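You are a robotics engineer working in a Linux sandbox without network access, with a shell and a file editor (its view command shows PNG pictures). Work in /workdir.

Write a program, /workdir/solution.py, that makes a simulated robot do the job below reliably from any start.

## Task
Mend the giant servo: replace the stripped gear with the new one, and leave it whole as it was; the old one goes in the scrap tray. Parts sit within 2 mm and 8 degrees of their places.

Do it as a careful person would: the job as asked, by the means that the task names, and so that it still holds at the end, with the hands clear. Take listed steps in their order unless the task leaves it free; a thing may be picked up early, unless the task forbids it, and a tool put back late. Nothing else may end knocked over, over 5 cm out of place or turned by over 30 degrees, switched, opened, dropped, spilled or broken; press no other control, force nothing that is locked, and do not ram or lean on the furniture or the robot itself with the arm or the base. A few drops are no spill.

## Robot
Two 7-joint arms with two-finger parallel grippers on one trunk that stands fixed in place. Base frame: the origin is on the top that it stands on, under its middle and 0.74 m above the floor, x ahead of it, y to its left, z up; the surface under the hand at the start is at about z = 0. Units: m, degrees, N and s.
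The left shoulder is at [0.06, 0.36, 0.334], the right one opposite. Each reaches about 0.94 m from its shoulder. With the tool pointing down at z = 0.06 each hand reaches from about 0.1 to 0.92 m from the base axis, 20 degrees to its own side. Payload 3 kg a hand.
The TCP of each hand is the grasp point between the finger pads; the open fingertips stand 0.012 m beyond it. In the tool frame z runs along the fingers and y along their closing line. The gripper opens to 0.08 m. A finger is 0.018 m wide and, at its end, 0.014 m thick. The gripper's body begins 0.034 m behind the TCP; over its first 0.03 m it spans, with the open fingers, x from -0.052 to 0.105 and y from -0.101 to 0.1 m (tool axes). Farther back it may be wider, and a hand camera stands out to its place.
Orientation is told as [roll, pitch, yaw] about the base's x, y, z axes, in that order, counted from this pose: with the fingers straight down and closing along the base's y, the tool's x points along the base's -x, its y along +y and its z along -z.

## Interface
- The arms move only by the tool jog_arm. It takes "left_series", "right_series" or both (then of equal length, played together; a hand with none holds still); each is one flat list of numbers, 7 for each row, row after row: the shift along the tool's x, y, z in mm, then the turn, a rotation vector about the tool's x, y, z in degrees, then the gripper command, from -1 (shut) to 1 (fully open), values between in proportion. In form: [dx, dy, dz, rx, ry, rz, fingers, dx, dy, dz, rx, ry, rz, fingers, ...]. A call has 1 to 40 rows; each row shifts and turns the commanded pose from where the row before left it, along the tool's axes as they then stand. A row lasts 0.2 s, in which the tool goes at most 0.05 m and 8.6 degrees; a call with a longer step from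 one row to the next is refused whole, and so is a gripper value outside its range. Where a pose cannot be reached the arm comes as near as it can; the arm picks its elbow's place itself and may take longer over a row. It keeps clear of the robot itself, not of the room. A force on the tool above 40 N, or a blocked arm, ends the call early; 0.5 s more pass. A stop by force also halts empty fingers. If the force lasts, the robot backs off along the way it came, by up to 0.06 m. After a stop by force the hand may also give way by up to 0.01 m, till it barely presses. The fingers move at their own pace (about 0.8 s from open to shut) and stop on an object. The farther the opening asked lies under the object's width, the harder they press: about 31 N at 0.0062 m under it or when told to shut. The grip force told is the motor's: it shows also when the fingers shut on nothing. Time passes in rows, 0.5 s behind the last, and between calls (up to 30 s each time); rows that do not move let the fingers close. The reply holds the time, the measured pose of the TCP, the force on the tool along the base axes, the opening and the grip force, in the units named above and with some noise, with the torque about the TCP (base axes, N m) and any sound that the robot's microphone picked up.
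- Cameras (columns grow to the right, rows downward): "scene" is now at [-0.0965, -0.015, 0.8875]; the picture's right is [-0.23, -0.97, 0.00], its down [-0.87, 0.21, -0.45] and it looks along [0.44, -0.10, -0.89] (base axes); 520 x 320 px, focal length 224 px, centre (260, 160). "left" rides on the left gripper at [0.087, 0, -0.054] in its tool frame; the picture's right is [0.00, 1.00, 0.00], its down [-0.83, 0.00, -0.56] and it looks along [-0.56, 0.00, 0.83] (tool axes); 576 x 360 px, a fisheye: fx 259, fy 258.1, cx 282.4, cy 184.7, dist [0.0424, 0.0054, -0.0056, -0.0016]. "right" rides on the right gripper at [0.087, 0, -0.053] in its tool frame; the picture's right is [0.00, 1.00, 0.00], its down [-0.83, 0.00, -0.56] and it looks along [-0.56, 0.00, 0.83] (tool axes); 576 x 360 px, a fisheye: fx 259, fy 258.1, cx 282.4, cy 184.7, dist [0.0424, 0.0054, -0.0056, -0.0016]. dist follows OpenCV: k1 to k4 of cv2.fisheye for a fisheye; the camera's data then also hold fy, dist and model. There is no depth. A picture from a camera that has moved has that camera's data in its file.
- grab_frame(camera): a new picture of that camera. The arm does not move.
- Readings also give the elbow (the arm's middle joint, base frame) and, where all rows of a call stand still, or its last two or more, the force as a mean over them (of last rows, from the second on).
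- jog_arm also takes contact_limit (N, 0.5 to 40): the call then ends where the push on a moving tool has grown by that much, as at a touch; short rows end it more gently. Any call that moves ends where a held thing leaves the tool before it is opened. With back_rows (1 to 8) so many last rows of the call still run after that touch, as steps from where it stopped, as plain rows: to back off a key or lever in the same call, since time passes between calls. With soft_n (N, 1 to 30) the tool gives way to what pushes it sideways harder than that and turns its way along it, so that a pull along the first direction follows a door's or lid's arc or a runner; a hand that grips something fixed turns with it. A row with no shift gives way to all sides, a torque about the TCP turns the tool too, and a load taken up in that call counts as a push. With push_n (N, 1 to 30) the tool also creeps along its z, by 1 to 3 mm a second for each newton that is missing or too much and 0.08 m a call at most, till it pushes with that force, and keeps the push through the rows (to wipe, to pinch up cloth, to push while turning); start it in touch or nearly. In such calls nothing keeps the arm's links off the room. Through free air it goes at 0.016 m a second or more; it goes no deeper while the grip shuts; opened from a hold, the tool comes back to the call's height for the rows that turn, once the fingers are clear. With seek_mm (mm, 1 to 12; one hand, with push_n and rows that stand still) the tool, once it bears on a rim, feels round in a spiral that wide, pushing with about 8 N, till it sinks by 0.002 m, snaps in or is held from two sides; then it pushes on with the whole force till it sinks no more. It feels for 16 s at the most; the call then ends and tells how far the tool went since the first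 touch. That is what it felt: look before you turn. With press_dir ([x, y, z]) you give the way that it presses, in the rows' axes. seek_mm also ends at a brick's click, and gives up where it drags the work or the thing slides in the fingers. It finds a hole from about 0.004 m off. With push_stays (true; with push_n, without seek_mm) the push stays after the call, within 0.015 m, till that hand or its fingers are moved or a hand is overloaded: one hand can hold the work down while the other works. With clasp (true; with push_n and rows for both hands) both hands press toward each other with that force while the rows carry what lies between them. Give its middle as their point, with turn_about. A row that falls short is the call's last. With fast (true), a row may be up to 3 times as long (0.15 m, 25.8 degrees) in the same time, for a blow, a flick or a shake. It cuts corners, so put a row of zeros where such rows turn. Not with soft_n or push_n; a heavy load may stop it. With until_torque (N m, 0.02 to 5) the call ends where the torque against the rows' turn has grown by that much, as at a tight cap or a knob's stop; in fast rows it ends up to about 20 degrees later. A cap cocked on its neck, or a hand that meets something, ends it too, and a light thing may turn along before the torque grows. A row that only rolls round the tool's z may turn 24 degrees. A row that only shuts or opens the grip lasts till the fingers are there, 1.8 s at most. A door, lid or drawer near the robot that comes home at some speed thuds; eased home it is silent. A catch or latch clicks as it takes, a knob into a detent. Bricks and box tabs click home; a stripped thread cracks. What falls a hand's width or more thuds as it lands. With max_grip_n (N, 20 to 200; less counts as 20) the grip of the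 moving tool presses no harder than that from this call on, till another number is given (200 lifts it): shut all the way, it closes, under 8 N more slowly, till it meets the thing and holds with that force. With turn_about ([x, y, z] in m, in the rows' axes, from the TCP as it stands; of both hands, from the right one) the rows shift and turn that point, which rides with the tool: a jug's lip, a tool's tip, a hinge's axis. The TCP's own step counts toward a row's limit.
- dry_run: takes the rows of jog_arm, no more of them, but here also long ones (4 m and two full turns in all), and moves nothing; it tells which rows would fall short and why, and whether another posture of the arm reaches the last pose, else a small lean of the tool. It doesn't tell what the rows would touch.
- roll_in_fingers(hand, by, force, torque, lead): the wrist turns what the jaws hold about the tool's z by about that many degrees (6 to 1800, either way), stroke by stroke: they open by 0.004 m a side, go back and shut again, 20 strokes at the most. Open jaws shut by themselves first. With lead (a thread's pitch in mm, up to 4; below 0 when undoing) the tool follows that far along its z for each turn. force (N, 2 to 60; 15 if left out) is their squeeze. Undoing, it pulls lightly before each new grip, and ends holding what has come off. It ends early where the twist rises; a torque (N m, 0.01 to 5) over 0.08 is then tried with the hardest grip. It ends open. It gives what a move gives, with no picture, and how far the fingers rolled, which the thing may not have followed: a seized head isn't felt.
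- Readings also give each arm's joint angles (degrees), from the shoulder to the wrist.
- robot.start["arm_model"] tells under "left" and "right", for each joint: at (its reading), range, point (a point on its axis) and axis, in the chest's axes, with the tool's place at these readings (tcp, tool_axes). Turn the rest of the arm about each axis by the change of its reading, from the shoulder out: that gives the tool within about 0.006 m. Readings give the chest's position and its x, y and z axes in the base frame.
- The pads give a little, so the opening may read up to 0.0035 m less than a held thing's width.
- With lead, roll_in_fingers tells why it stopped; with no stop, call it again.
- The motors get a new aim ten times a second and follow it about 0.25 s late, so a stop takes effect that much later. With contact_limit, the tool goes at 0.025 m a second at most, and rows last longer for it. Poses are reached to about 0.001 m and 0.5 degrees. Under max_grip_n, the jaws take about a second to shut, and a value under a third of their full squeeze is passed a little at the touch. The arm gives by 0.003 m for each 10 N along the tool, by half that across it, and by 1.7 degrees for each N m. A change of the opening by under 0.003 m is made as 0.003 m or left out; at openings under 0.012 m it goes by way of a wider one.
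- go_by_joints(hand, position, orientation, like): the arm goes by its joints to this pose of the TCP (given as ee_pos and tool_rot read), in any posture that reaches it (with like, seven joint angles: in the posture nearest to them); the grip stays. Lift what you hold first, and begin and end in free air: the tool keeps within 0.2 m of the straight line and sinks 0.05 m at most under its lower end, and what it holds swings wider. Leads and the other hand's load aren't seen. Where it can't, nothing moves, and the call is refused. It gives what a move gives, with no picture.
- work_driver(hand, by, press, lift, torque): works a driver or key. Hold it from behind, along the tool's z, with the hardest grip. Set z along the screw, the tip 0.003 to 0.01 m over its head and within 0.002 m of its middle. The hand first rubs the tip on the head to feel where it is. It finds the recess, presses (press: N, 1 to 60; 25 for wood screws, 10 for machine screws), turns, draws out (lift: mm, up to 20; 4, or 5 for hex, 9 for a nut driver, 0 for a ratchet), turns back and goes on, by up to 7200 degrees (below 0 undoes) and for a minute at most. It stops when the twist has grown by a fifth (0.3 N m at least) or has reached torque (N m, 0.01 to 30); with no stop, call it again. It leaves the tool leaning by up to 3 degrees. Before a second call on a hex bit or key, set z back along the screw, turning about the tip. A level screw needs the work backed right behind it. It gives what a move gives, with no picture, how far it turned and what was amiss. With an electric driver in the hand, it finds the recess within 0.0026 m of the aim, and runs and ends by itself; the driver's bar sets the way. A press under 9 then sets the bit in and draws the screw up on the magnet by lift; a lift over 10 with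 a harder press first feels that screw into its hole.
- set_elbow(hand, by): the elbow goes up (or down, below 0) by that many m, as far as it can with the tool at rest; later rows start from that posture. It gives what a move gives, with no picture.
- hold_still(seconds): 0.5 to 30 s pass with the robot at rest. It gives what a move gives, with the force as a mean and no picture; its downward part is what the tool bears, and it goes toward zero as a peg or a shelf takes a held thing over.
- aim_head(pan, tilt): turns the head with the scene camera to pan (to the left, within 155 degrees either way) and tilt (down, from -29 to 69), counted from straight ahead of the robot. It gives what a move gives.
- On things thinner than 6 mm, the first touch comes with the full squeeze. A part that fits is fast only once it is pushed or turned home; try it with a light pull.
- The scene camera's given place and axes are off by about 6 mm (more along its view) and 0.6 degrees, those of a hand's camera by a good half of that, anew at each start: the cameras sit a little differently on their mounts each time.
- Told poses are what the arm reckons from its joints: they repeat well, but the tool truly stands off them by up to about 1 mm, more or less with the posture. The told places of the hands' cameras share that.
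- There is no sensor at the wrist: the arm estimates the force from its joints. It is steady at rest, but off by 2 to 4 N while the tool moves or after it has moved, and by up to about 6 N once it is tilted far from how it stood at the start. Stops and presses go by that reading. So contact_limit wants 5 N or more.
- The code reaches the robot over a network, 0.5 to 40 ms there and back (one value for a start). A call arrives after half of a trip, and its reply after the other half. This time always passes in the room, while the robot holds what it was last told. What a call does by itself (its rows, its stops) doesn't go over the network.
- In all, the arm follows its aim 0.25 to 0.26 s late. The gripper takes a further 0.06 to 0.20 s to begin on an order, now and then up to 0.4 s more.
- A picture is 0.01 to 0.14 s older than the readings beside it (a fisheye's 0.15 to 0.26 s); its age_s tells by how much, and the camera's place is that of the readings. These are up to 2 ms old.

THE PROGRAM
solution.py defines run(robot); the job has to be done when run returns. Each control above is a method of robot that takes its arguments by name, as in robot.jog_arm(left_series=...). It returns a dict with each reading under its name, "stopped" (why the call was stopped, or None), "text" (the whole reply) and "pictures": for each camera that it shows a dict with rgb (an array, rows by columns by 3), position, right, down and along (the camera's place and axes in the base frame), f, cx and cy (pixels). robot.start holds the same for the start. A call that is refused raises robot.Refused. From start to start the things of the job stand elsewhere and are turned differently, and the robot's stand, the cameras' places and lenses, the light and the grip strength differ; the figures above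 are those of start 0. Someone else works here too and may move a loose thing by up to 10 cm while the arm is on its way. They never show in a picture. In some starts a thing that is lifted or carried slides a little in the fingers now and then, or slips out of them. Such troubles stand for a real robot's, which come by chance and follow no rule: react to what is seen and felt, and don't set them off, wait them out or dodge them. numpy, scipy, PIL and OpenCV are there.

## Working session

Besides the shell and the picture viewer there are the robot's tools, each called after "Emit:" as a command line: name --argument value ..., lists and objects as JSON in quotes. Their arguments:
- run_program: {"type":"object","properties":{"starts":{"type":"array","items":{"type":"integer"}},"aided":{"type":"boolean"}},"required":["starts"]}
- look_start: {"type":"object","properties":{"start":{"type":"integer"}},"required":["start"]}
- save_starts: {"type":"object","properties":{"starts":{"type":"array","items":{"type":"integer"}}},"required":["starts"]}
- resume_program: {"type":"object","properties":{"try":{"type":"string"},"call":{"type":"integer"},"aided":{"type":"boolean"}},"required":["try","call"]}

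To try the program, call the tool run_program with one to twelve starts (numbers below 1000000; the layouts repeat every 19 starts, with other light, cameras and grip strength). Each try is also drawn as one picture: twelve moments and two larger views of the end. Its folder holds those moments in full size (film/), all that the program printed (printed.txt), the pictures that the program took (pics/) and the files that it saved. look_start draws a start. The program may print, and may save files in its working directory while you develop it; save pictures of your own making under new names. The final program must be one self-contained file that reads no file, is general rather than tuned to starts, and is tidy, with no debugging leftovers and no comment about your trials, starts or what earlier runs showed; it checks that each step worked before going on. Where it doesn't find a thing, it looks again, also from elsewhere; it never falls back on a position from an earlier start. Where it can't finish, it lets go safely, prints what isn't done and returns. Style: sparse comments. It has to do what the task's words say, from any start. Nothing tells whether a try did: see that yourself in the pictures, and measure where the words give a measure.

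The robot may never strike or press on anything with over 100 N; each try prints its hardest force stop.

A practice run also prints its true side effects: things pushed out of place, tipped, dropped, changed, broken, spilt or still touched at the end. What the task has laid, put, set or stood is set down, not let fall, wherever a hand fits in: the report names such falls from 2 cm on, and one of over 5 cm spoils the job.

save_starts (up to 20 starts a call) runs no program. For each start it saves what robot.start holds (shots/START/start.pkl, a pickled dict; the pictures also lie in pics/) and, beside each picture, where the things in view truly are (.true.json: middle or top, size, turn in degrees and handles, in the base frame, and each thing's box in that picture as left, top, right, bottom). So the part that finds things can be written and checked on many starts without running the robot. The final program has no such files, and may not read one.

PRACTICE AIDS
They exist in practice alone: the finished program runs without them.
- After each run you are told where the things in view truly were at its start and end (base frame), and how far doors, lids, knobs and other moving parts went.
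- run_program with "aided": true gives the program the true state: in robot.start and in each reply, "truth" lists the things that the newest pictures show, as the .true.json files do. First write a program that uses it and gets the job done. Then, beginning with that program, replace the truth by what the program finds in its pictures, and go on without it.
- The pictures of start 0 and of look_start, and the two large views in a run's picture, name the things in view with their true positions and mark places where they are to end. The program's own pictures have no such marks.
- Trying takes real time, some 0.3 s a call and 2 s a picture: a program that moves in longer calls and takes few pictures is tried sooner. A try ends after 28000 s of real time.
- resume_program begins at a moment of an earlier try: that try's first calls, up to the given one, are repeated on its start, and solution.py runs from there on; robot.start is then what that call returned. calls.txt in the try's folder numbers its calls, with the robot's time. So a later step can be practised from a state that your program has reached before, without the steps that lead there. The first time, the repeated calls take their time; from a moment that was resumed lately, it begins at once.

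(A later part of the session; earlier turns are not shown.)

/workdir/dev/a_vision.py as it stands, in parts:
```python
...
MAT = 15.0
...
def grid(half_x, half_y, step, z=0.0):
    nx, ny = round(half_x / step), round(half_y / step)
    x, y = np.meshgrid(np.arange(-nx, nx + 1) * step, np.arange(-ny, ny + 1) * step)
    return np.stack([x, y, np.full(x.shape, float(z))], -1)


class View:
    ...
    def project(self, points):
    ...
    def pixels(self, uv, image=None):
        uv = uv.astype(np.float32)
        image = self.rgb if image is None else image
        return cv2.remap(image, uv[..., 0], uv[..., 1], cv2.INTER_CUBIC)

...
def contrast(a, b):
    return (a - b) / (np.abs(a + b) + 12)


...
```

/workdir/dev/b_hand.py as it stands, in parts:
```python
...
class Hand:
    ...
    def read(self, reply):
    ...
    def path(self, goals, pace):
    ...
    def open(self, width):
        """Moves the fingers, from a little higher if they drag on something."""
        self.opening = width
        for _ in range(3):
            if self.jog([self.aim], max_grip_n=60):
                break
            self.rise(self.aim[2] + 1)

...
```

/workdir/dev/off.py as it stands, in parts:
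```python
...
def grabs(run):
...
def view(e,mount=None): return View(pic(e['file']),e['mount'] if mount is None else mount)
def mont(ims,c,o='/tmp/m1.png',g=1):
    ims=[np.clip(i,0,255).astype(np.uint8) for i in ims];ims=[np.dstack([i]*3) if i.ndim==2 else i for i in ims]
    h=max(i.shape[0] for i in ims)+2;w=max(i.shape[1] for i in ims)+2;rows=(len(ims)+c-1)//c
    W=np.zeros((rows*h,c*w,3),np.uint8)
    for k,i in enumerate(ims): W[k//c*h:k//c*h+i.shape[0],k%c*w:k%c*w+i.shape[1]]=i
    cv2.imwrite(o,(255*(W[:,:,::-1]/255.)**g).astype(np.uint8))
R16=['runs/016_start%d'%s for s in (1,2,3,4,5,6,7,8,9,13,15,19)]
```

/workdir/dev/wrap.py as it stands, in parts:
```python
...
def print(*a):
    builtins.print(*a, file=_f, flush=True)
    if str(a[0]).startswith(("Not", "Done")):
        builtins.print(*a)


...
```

```bash
cd /workdir; cat dev/wrap.py dev/off.py dev/mk.sh dev/mkx.sh dev/x2.py dev/ev.py dev/sh.py dev/kin.py dev/mpk.py
```

```text
import json, traceback, builtins
_f = open("dev.txt", "w")


def print(*a):
    builtins.print(*a, file=_f, flush=True)
    if str(a[0]).startswith(("Not", "Done")):
        builtins.print(*a)


np.set_printoptions(precision=2, suppress=True, linewidth=220)
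NAMES = ("servo wheel", "gear cover", "output gear", "brass gear", "stripped gear", "new gear", "giant servo", "scrap tray", "giant servo leaflet")


class Spy:
    def __init__(s, robot):
        s.r, s.start, s.Refused, s.n, s.known, s.log, s.last = robot, robot.start, robot.Refused, 0, {}, [], robot.start
        s.see(robot.start)

    def see(s, rep):
        for t in rep.get("truth", []):
            if t["name"] in NAMES and "centre" in t:
                now = [round(1000 * v) for v in t["centre"]] + [t.get("yaw"), t.get("tilt")]
                old = s.known.get(t["name"])
                if old != now:
                    p = np.array(s.last["right_ee_pos"]) * 1000
                    rel = np.array(now[:3]) - p
                    print("      T[%d] %s %s" % (s.n, t["name"], now), "rel %s" % rel.round(1) if np.linalg.norm(rel) < 30 else "")
                s.known[t["name"]] = now

    def __getattr__(s, name):
        def call(**k):
            rep = getattr(s.r, name)(**k)
            s.n += 1
            if name == "dry_run" and "fall short" in rep["text"]:
                print("      D", rep["text"][:140])
            if "right_ee_pos" in rep and name != "dry_run":
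                s.last = rep
                extra = [l[:150] for l in rep["text"].split("\n") if not l.startswith(("left_", "right_", "chest", "head", "clock", "right joints", "left joints", "truth", "stops so far")) and "as much as was asked" not in l]
                if extra:
                    print("      X[%d] t=%.1f" % (s.n, rep["clock"]), extra)
            s.see(rep)
            s.log.append(dict(n=s.n, call=name, args={a: b for a, b in k.items() if "series" not in a}, truth=dict(s.known),
                              read={a: b for a, b in s.last.items() if a.startswith("right_") or a == "clock"}))
            return rep
        return call


def note(self, *a):
    print("[%d]" % self.robot.n, *[np.round(v, 3) if isinstance(v, (float, np.floating)) else v for v in a])
    self.robot.log[-1].setdefault("notes", []).append([v.tolist() if hasattr(v, "tolist") else v for v in a])


Job.note = note
LONG = {"wheel": "servo wheel", "cover": "gear cover"}


def fake_search(self, part):
    self.survey()
    t = self.true(LONG.get(part.name, part.name))
    self.note("LIES", t)
    part.pose = pose_at(*t[:2], t[2] - part.height / 2, t[3] + 180)
    if t[4] > 170:
        part.pose = pose_at(*t[:2], t[2] + part.height / 2, t[3] + 180, 0, 180)
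    elif t[4] > 7:
        raise RuntimeError("tilted")
    part.seated = np.linalg.norm(part.pose[:3] - self.seat(part)[:3]) < 4 and t[4] < 7 and part is not self.new


def restore(robot, mount):
    job = Job(robot)
    h = job.hand
    h.mount = np.array(mount, float)
    h.opening = h.width
    h.go(pose_at(*h.aim[:2], 200, h.aim[3]), pose_at(340, 60, 320), pace=45)
    h.look()
    s = job.true("giant servo")
    job.servo, job.board = pose_at(s[0], s[1], 0, s[3] + 180), pose_at(s[0] + 40, s[1], MAT)
    job.tray = pose_at(*job.true("scrap tray")[:2], 37)
    job.peg = pose_at(s[0] - 20, s[1] - 150, 25)
    for part in job.parts:
        if LONG.get(part.name, part.name) in robot.known:
            t = job.true(LONG.get(part.name, part.name))
            part.pose = pose_at(*t[:2], t[2] - part.height / 2, t[3] + 180)
            part.seated = t[2] > 60
    job.note("servo", job.servo, 0, h.mount)
    return job


if not hasattr(Job, "search"):
    Job.search = fake_search
Job.true = lambda self, name: np.array(self.robot.known[name], float)
_run = globals().get("run") or (lambda robot: Job(robot).mend())


def run(robot):
    spy = Spy(robot)
    try:
        _run(spy)
    except Exception:
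        print(traceback.format_exc()[-700:])
        try:
            spy.grab_frame(camera="right")
            spy.grab_frame(camera="scene")
        except Exception:
            pass
    print("END t=%.0f calls=%d" % (spy.last["clock"], spy.n), spy.known)
    json.dump(spy.log, open("log.json", "w"))
import sys,json,glob,os,numpy as np,cv2
sys.path.insert(0,'/workdir/dev')
from a_vision import *
np.set_printoptions(precision=2,suppress=True,linewidth=200)
def pic(f):
    d=json.load(open(f[:-4]+'.json')); d['rgb']=cv2.imread(f)[:,:,::-1].copy(); return d
def grabs(run):
    L=json.load(open(run+'/log.json'))
    G=[e for e in L if e['call']=='grab_frame']
    F=[f for f in sorted(glob.glob(run+'/pics/*.png'),key=lambda f:int(os.path.basename(f).split('_')[0])) if not os.path.basename(f).startswith('000')]
    F=F[len(F)-len(G):]
    mount=np.zeros(6)
    for e in L:
        for n in e.get('notes',[]):
            if n[0]=='servo' and len(n)>3: mount=np.array(n[3])
    for e,f in zip(G,F): e['file']=f;e['mount']=mount
    return G
def view(e,mount=None): return View(pic(e['file']),e['mount'] if mount is None else mount)
def mont(ims,c,o='/tmp/m1.png',g=1):
    ims=[np.clip(i,0,255).astype(np.uint8) for i in ims];ims=[np.dstack([i]*3) if i.ndim==2 else i for i in ims]
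    h=max(i.shape[0] for i in ims)+2;w=max(i.shape[1] for i in ims)+2;rows=(len(ims)+c-1)//c
    W=np.zeros((rows*h,c*w,3),np.uint8)
    for k,i in enumerate(ims): W[k//c*h:k//c*h+i.shape[0],k%c*w:k%c*w+i.shape[1]]=i
    cv2.imwrite(o,(255*(W[:,:,::-1]/255.)**g).astype(np.uint8))
R16=['runs/016_start%d'%s for s in (1,2,3,4,5,6,7,8,9,13,15,19)]
cd /workdir/dev; cat a_vision.py b_hand.py c_job.py wrap.py > ../solution.py; python3 -m py_compile ../solution.py; wc -l ../solution.py
cd /workdir/dev
python3 - "$2" > /tmp/mount.py <<'P'
import sys,json
m=[0]*6
if sys.argv[1]:
    for e in json.load(open('../runs/%s/log.json'%sys.argv[1])):
        for n in e.get('notes',[]):
            if n[0]=='servo' and len(n)>3: m=n[3]
print('\nMOUNT =',m)
P
cat a_vision.py b_hand.py c_job.py $1 /tmp/mount.py wrap.py > ../solution.py; python3 -m py_compile ../solution.py


def views(job, part):
    name = LONG.get(part.name, part.name)
    job.survey()
    t = job.true(name)
    job.note("survey", name, t)
    for turn in (-135, -45, 45, 135):
        aim = pose_at(min(t[0], job.servo[0] + 100), t[1], 125)
        aim[3] = job.hand.easy_yaw(aim) + turn
        if job.hand.reaches(aim):
            job.look_from(aim)
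            job.note("view", name, job.true(name), job.robot.last["right_joint angles"])
    t = job.true(name)
    part.pose = pose_at(*t[:2], MAT, t[3] + 180)


def run(robot):
    job = Job(robot)
    h = job.hand
    job.helper.withdraw()
    job.spot_tray(job.find_servo())
    views(job, job.new)
    job.peg = job.new.pose.copy()
    job.new.pose[2] = 25
    k = int(abs(robot.start["right_ee_pos"][0]) * 1e4)
    for part in job.wheel, job.cover, job.output, job.brass, job.old:
        job.bring(part, job.park)
    views(job, job.output)
    views(job, job.cover)
    for i, part in enumerate([job.cover, job.output, job.wheel, job.brass, job.old]):
        try:
            if part is job.cover and k % 2:
                job.grip(part, job.best_grip(part, place(part.pose, 18 * UP), [part.pose[3] + 90, part.pose[3] - 90]), 73)
                h.rise(60)
                job.lay_aside(h, part, 62)
            elif i > 1 and (i + k) % 2:
                part.pose = pose_at(*part.pose[:2], part.pose[2] + part.height, part.pose[3], 0, 180)
                job.hand_over(part)
            else:
                job.fetch(part, True)
                job.lay_aside(h, part, 75)
        except Trouble as e:
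            print("trouble", e)
            h.load = h.load[:0]
            h.open(80)
            h.rise(200)
        views(job, part)
import sys,json,numpy as np,re,os
np.set_printoptions(precision=1,suppress=True,linewidth=200)
W={'servo wheel':30.7,'gear cover':34.6}
for d in sys.argv[1:]:
    L=json.load(open(d+'/log.json'));print('==',d,len(L))
    prev=None;ref={}
    for e in L:
        r=e['read'];p=np.array(r['right_ee_pos'])*1000;w=r['right_gripper_width']*1000;yaw=r['right_tool_rot'][2];pit=r['right_tool_rot'][1]
        for n,t in e['truth'].items():
            if prev is None or n not in prev['truth']: continue
            o=prev['truth'][n];rel=np.array(t[:3])-p;held=np.linalg.norm(rel[:2])<12 and abs(rel[2])<30 and abs(w-W.get(n,26.3))<1.5 and r['right_grip_force']>10
            c,s=np.cos(np.radians(yaw)),np.sin(np.radians(yaw));loc=np.array([c*rel[0]+s*rel[1],-s*rel[0]+c*rel[1],rel[2],(t[3]-yaw+180)%360-180,t[4]])
            if held and t!=o:
                if n in ref:
                    dd=loc-ref[n];dd[3]=(dd[3]+180)%360-180
                    if (np.abs(dd)>[1.8,1.8,1.8,2.5,2.5]).any() and abs(pit-ref['pit'])<1 and not(n=='output gear' and abs(w-26.3)>2): print('  slide',e['n'],n,dd,'z',p[2].round());ref[n]=loc
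                else: ref[n]=loc;ref['pit']=pit
            elif not held:
                was=ref.pop(n,None)
                if was is None and (np.linalg.norm(np.array(t[:3])-o[:3])>3 or abs(t[3]-o[3])>4): print('  moved',e['n'],n,o,'->',t,'hand',p)
        for nt in e.get('notes',[]):
            if nt[0] in('SLIP','LIES'): print('  ',e['n'],str(nt)[:170])
        prev=e
    f=d+'/dev.txt' if os.path.exists(d+'/dev.txt') else d+'/printed.txt'
    for l in open(f):
        if 'X[' in l and ('stopped in' in l or 'reach' in l or 'thud' in l): print('  ',l.strip().replace("'stops so far: 1, the hardest at 40 N'",'')[:150])
import sys,json,numpy as np
np.set_printoptions(precision=1,suppress=True,linewidth=220)
L=json.load(open(sys.argv[1]+'/log.json'));a,b=int(sys.argv[2]),int(sys.argv[3]);name=sys.argv[4] if len(sys.argv)>4 else None
for e in L:
    if a<=e['n']<=b:
        r=e['read'];print(e['n'],e['call'][:4],e['args'],'t%.1f'%r['clock'],np.array(r['right_ee_pos'])*1000,np.array(r['right_tool_rot']),'F',np.array(r['right_wrist_force']),'w%.1f g%.0f'%(r['right_gripper_width']*1000,r['right_grip_force']),e['truth'].get(name,''),[n[0] for n in e.get('notes',[])] or '')
from geo import *
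S=pickle.load(open('../shots/0/start.pkl','rb'))
R0=np.diag([-1.,1,-1])
def rot(rpy): return Rot.from_euler('xyz',rpy,degrees=True).as_matrix()@R0
def fk(side,q):
    m=S['arm_model'][side];R=np.eye(3);t=np.zeros(3)
    for a,p,at,qi in zip(m['axis'],m['point'],m['at'],q):
        Ri=Rot.from_rotvec(np.array(a)*np.radians(qi-at)).as_matrix()
        t=t+R@(np.array(p)-Ri@np.array(p));R=R@Ri
    return R@np.array(m['tcp'])+t+[0,0,0.334],R@np.array(m['tool_axes']).T
def ik(side,p,R,q0=None):
    m=S['arm_model'][side];q0=np.array(m['at'] if q0 is None else q0);lo,hi=np.array(m['range']).T
    def f(q):
        a,b=fk(side,q);return np.r_[(a-p)*1000,np.degrees(Rot.from_matrix(R.T@b).as_rotvec())*3,(q-q0)*0.002]
    s=least_squares(f,q0,bounds=(lo,hi));return s.x,np.linalg.norm(s.fun[:6])
if __name__=='__main__':
  np.set_printoptions(precision=0)
  for sx,sy in [(.275,.01),(.275,.11),(.225,.06),(.225,.11),(.225,.01)]:
    print('servo',sx,sy)
    for name,side,p,o in [('L hold','left',[sx,sy+.06,.068],(0,-45,-90)),('R hold','right',[sx,sy-.06,.068],(0,-45,90)),('L work','left',[sx,sy+.02,.14],(0,0,-90)),('L pull','left',[sx,sy,.13],(0,-15,-90)),('R work','right',[sx,sy-.02,.14],(0,0,90)),('R new','right',[sx-.02,sy-.15,.14],(0,0,90)),('R new lo','right',[sx-.02,sy-.15,.035],(0,0,90)),('L new','left',[sx-.02,sy-.15,.035],(0,0,-90)),('R tray','right',[sx+.08,sy-.25,.14],(0,0,90)),('L tray','left',[sx+.08,sy-.25,.035],(0,0,-90))]:
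        q,e=ik(side,np.array(p),rot(o));print('  ',name,q,round(e,2))
import sys,pickle,cv2,numpy as np,argparse
a=argparse.ArgumentParser();a.add_argument('files',nargs='+');a.add_argument('-o',default='/tmp/m1.png');a.add_argument('-c',type=int,default=2);a.add_argument('-s',type=float,default=1);a.add_argument('--crop',type=int,nargs=4);a.add_argument('-g',type=float,default=1)
a=a.parse_args();ims=[]
for f in a.files:
    if f.endswith('.pkl'):
        r=pickle.load(open(f,'rb'));im=list(r['pictures'].values())[0]['rgb'][:,:,::-1]
    else: im=cv2.imread(f)
    if a.crop: im=im[a.crop[1]:a.crop[3],a.crop[0]:a.crop[2]]
    im=cv2.resize(im,None,fx=a.s,fy=a.s,interpolation=cv2.INTER_CUBIC);im=(255*(im/255.)**a.g).astype(np.uint8)
    cv2.putText(im,f.split('/')[-1][:-4],(5,18),0,0.6,(0,255,255),2);ims.append(im)
h=max(i.shape[0] for i in ims);w=max(i.shape[1] for i in ims);rows=(len(ims)+a.c-1)//a.c
W=np.zeros((rows*h,a.c*w,3),np.uint8)
for k,i in enumerate(ims): W[k//a.c*h:k//a.c*h+i.shape[0],k%a.c*w:k%a.c*w+i.shape[1]]=i
cv2.imwrite(a.o,W)
```

```bash
cd /workdir; cat > /tmp/l1.py <<'E'
exec(open('dev/off.py').read())
for run in ['runs/024_start6','runs/024_start9','runs/023_start1']:
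    G=grabs(run)
    print(run,G[0]['mount'])
    for i,e in enumerate(G):
        for n in e.get('notes',[]):
            if n[0] in('survey','view'):
                print(i,os.path.basename(e['file']),n[0],n[1],n[2],np.round(np.array(e['read']['right_ee_pos'])*1000),np.round(e['read']['right_tool_rot'][2]))
E
python3 /tmp/l1.py | awk '{ if ($3=="survey" || NF<12) print; else print "   ",$1,$2,$NF }' | head -150
```

```text
runs/024_start6 [ 0.45 -1.32 -3.19  0.47  0.2   0.25]
6 020_right.png survey new gear [255.0, -40.0, 30.0, -90.0, 0.0] [310. 107. 320.] 0.0
    7 023_right.png -31.0
    8 027_right.png 59.0
    9 030_right.png 148.0
    10 034_right.png -121.0
16 130_right.png survey output gear [355.0, 12.0, 26.0, -90.0, 0.0] [311. 107. 319.] -0.0
    17 134_right.png -38.0
    18 137_right.png 51.0
    19 140_right.png 141.0
    20 144_right.png -128.0
21 146_right.png survey gear cover [355.0, 202.0, 29.0, -90.0, 0.0] [311. 107. 321.] -0.0
    22 150_right.png -28.0
    23 153_right.png 62.0
    24 156_right.png 152.0
    25 160_right.png -118.0
26 190_right.png survey gear cover [348.0, 207.0, 29.0, -32.0, 0.0] [310. 107. 320.] 0.0
    27 193_right.png -27.0
    28 197_right.png 63.0
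    29 200_right.png 153.0
    30 203_right.png -117.0
32 226_right.png survey output gear [358.0, -119.0, 28.0, 52.0, 120.0] [310. 108. 319.] -0.0
    33 229_right.png -51.0
    34 232_right.png 39.0
    35 235_right.png 129.0
    36 238_right.png -141.0
37 277_right.png survey servo wheel [355.0, 12.0, 22.0, 179.0, 180.0] [310. 107. 319.] -0.0
    38 280_right.png -38.0
    39 283_right.png 52.0
    40 287_right.png 142.0
    41 290_right.png -128.0
43 308_right.png survey brass gear [355.0, -108.0, 46.0, -86.0, 19.0] [310. 107. 319.] 0.0
    44 311_right.png -50.0
    45 314_right.png 40.0
    46 317_right.png 130.0
    47 321_right.png -140.0
48 355_right.png survey stripped gear [355.0, -38.0, 20.0, 179.0, 180.0] [310. 107. 319.] -0.0
    49 358_right.png -42.0
    50 361_right.png 47.0
    51 364_right.png 137.0
    52 367_right.png -133.0
runs/024_start9 [-1.04 -1.53  1.04 -0.09 -0.25  0.22]
6 020_right.png survey new gear [255.0, -40.0, 30.0, -90.0, 0.0] [302. 113. 320.] 0.0
    7 023_right.png -31.0
    8 027_right.png 58.0
    9 030_right.png 149.0
    10 034_right.png -121.0
16 135_right.png survey output gear [287.0, -2.0, 26.0, -90.0, 0.0] [304. 113. 319.] -0.0
    17 138_right.png -33.0
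    18 141_right.png 57.0
    19 145_right.png 148.0
    20 148_right.png -122.0
21 151_right.png survey gear cover [347.0, 197.0, 29.0, -90.0, 0.0] [303. 113. 319.] -0.0
    22 154_right.png -27.0
    23 157_right.png 62.0
    24 160_right.png 152.0
    25 164_right.png -117.0
27 194_right.png survey gear cover [352.0, 172.0, 29.0, -84.0, 0.0] [303. 114. 320.] -0.0
    28 197_right.png -29.0
    29 201_right.png 61.0
    30 204_right.png 151.0
    31 207_right.png -119.0
33 228_right.png survey output gear [347.0, -109.0, 28.0, 67.0, 119.0] [302. 114. 320.] -0.0
    34 231_right.png -49.0
    35 235_right.png 41.0
    36 238_right.png 131.0
    37 241_right.png -139.0
39 267_right.png survey servo wheel [344.0, -154.0, 26.0, -101.0, 0.0] [302. 114. 319.] -0.0
    40 270_right.png -54.0
    41 273_right.png 36.0
    42 277_right.png 126.0
    43 280_right.png -144.0
44 295_right.png survey brass gear [470.0, 58.0, 5.0, -169.0, 0.0] [302. 113. 320.] 0.0
    45 298_right.png -37.0
    46 301_right.png 53.0
    47 305_right.png 143.0
    48 308_right.png -127.0
50 336_right.png survey stripped gear [286.0, 220.0, 20.0, -89.0, 0.0] [303. 114. 321.] 0.0
    51 339_right.png -21.0
    52 342_right.png 68.0
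    53 346_right.png 159.0
    54 349_right.png -111.0
runs/023_start1 [-1.37  1.61  9.66 -0.07 -0.03 -0.32]
    2 156_right.png -90.0
    3 159_right.png -0.0
    4 162_right.png 90.0
    5 165_right.png 180.0
    7 205_right.png -90.0
    8 208_right.png -0.0
    9 211_right.png 90.0
    10 215_right.png 180.0
    12 254_right.png -90.0
    13 258_right.png -0.0
    14 261_right.png 90.0
    15 264_right.png 179.0
```

```bash
cd /workdir; python3 dev/mpk.py runs/024_start6/pics/{020,130,277,355}_right.png runs/024_start9/pics/{020,228,295,336}_right.png -c 2 -s 1.5 -o /tmp/m1.png
```

```text
(no output)
```

View /tmp/m1.png

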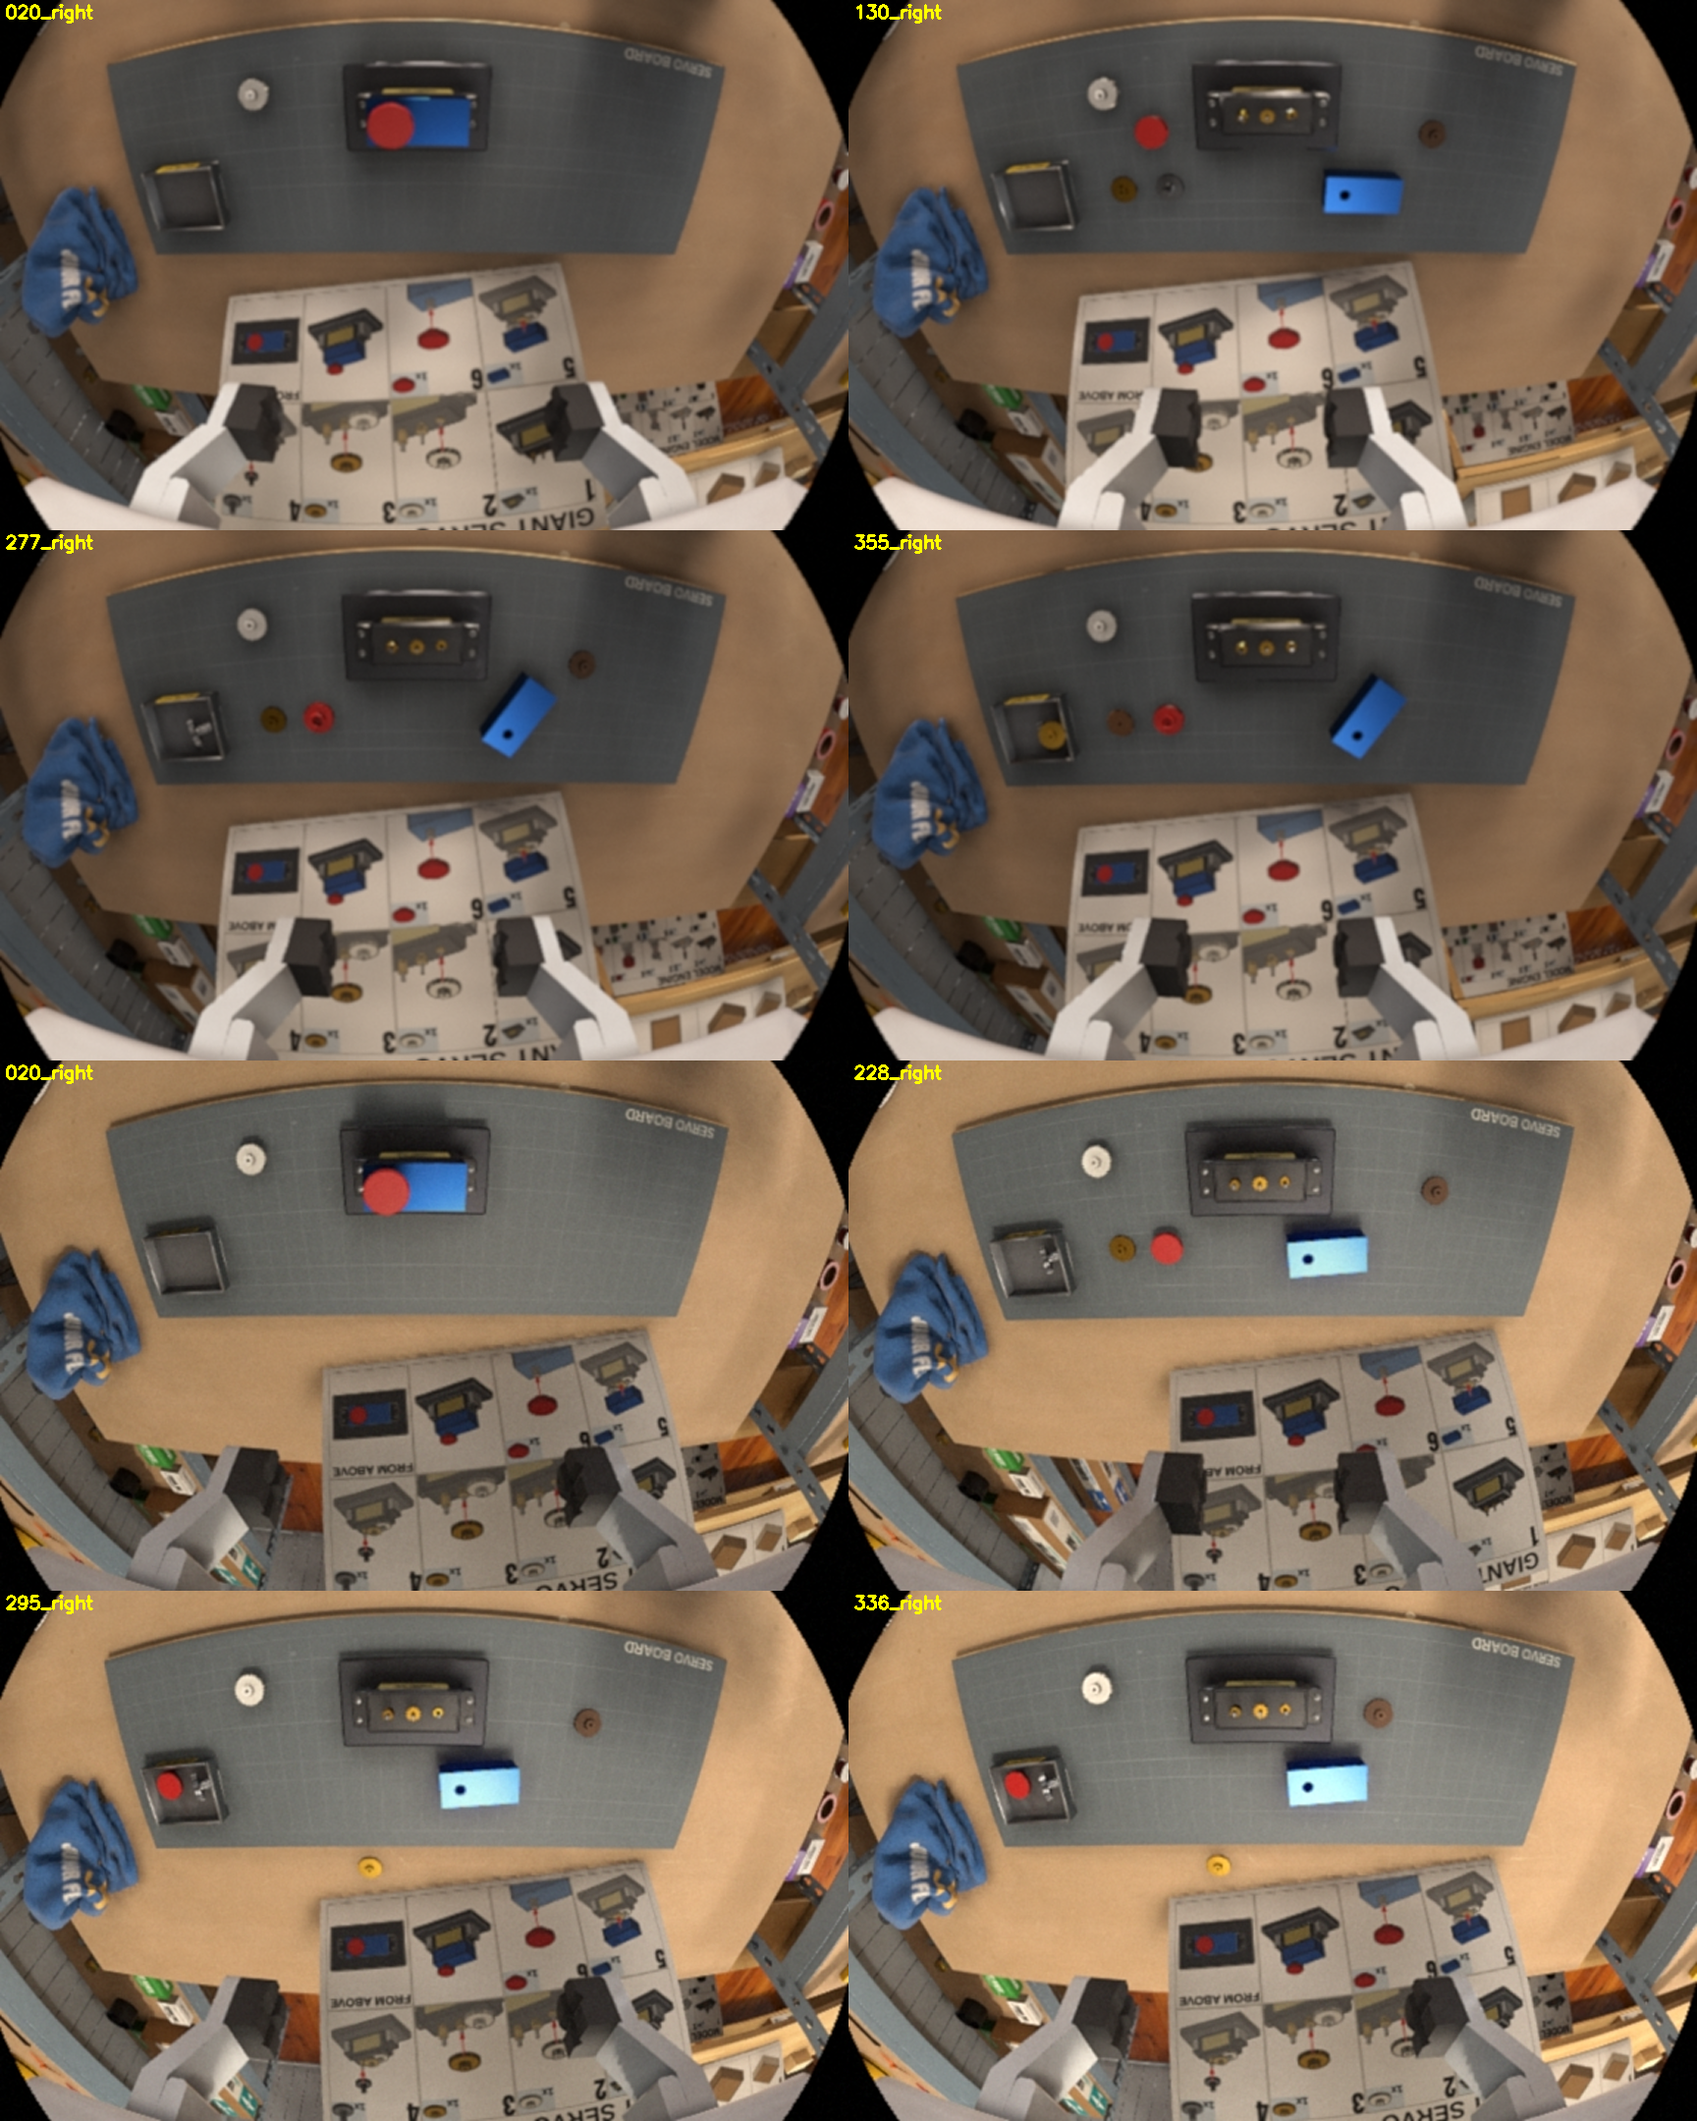

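```bash
cd /workdir; cat > /tmp/l2.py <<'E'
exec(open('dev/off.py').read())
ims=[]
for run in ['runs/024_start6','runs/024_start9']:
    G=grabs(run)
    for i,e in enumerate(G):
        for n in e.get('notes',[]):
            if n[0]=='view':
                v=view(e); uv=v.project(np.array(n[2][:3],float))
                ims.append(cv2.resize(cv2.getRectSubPix(v.rgb,(110,110),tuple(map(float,uv))),None,fx=1.8,fy=1.8,interpolation=cv2.INTER_CUBIC))
mont(ims,8)
E
python3 /tmp/l2.py
```

```text
(no output)
```

View /tmp/m1.png

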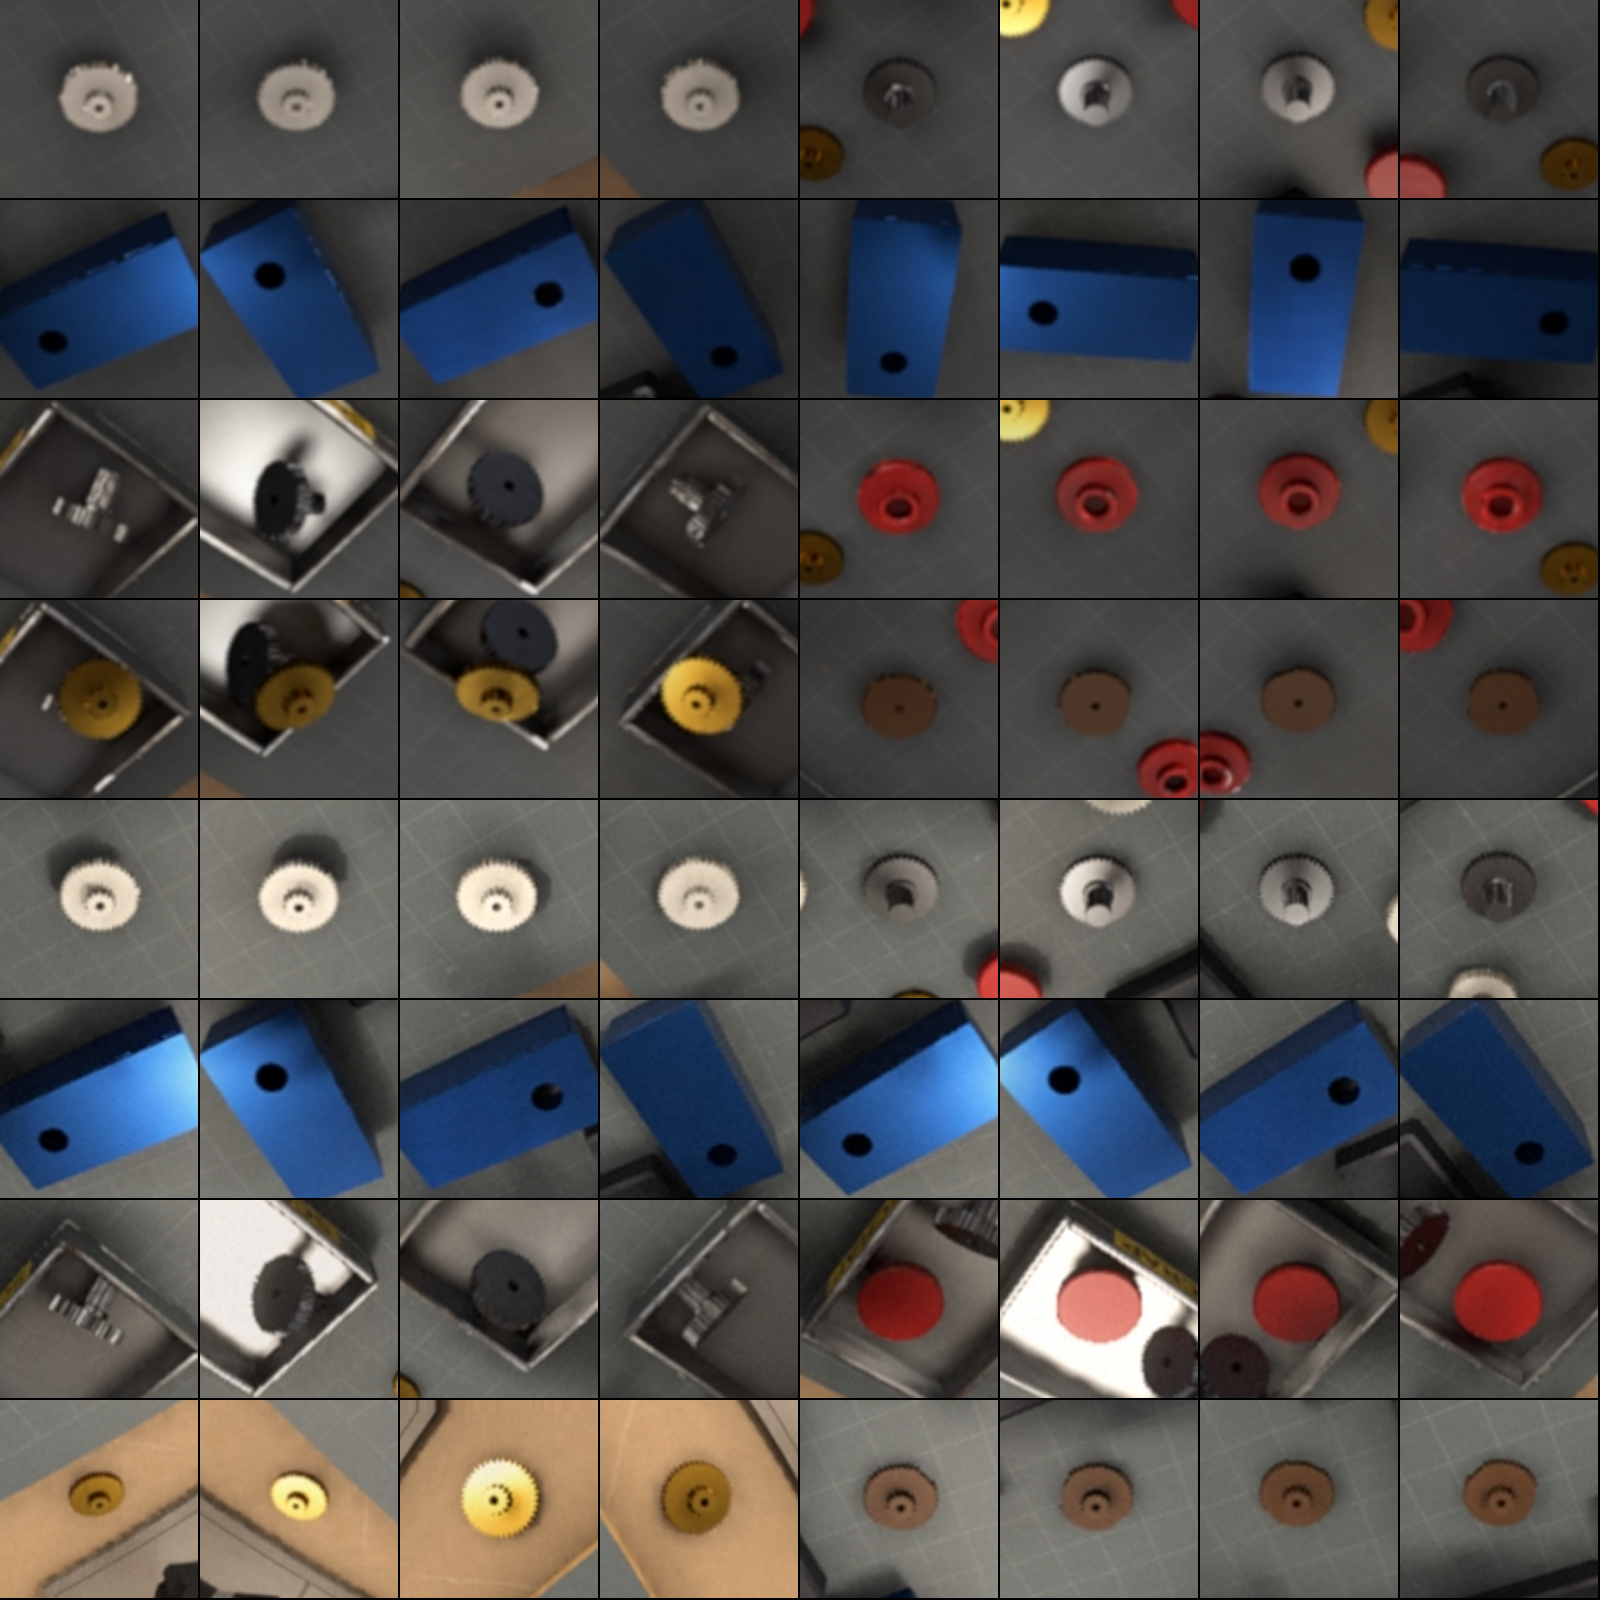

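```bash
cd /workdir; cat > /tmp/l3.py <<'E'
exec(open('dev/off.py').read())
import collections
S=collections.defaultdict(list)
for run in R16+['runs/024_start6','runs/024_start9','runs/020_start1','runs/020_start3']:
    G=grabs(run)
    for e in G:
        if e['args']['camera']!='right' or 'giant servo' not in e['truth']: continue
        v=view(e); s=e['truth']['giant servo']
        pts=(grid(110,320,10,MAT)+[s[0]+40,s[1],0]).reshape(1,-1,3)
        uv=v.project(pts)[0]; ok=(uv>5).all(1)&(uv[:,0]<570)&(uv[:,1]<250)
        if ok.sum()<100: continue
        mat=np.median(v.pixels(uv[ok][None])[0],0)
        S['mat'].append(mat)
        for n,dz in (('new gear',0),('brass gear',0),('stripped gear',0),('output gear',-5),('servo wheel',6),('gear cover',14)):
            t=e['truth'].get(n)
            if not t or t[4]>5 or t[2]>40: continue
            a=np.linspace(0,6.28,16);p=np.stack([10*np.cos(a),10*np.sin(a),0*a+dz],1)+t[:3]
            uv=v.project(p)
            if not((uv>20).all() and (uv[:,0]<550).all() and (uv[:,1]<230).all()): continue
            if np.linalg.norm(np.array(e['read']['right_ee_pos'])*1000-t[:3])<40: continue
            if np.linalg.norm(np.array(t[:2])-s[:2])>60 and e['read']['right_ee_pos'][2]<0.3 and np.linalg.norm(v.eye[:2]-t[:2])>140: continue
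            S[n].append(np.median(v.pixels(uv[None])[0],0)/mat*90)
for n,c in S.items():
    c=np.array(c);r,g,b=c.T
    print(n,len(c))
    for k,x in (('grey',c.mean(1)),('rg',contrast(r,g)),('gb',contrast(g,b)),('rb',contrast(r,b))): print('   ',k,np.percentile(x,[0,3,10,50,90,97,100]))
E
python3 /tmp/l3.py; python3 dev/mpk.py runs/023_start1/pics/{254,258,261,264}_right.png -c 2 -s 3 --crop 180 30 400 230
```

```text
mat 736
    grey [ 32.65  51.    59.45  76.43  99.83 110.73 122.69]
    rg [-0.06 -0.04 -0.03  0.    0.01  0.02  0.06]
    gb [-0.09 -0.03 -0.02  0.01  0.03  0.03  0.11]
    rb [-0.13 -0.07 -0.04  0.02  0.04  0.05  0.15]
new gear 75
    grey [140.79 141.54 151.28 181.59 199.57 206.23 207.67]
    rg [0.01 0.02 0.02 0.03 0.04 0.04 0.04]
    gb [0.01 0.02 0.02 0.03 0.04 0.04 0.05]
    rb [0.03 0.04 0.05 0.06 0.08 0.08 0.09]
servo wheel 87
    grey [ 49.73  53.19  71.27 105.77 121.95 127.05 131.28]
    rg [0.25 0.29 0.33 0.41 0.59 0.6  0.62]
    gb [0.01 0.01 0.01 0.03 0.04 0.05 0.08]
    rb [0.27 0.31 0.35 0.43 0.62 0.63 0.67]
brass gear 67
    grey [ 43.97  51.39  53.98  98.34 218.21 226.96 232.77]
    rg [-0.01 -0.01  0.03  0.15  0.17  0.2   0.21]
    gb [-0.02  0.08  0.29  0.47  0.53  0.6   0.64]
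    rb [-0.02  0.07  0.32  0.59  0.64  0.71  0.75]
output gear 34
    grey [ 60.21  60.71  67.98  88.32 136.43 159.82 180.26]
    rg [-0.01  0.01  0.01  0.02  0.03  0.04  0.04]
    gb [-0.   -0.    0.    0.01  0.03  0.03  0.03]
    rb [-0.01  0.01  0.02  0.04  0.06  0.06  0.07]
gear cover 50
    grey [ 38.25  41.34  58.41  89.82 177.92 189.3  191.34]
    rg [-0.41 -0.39 -0.37 -0.35 -0.15 -0.13 -0.11]
    gb [-0.31 -0.3  -0.3  -0.26 -0.07 -0.03 -0.03]
    rb [-0.63 -0.61 -0.59 -0.56 -0.21 -0.16 -0.14]
stripped gear 26
    grey [39.14 43.78 52.19 61.1  68.99 72.99 77.75]
    rg [0.13 0.13 0.14 0.15 0.19 0.19 0.19]
    gb [0.09 0.09 0.1  0.12 0.16 0.17 0.17]
    rb [0.22 0.22 0.23 0.26 0.34 0.34 0.35]
```

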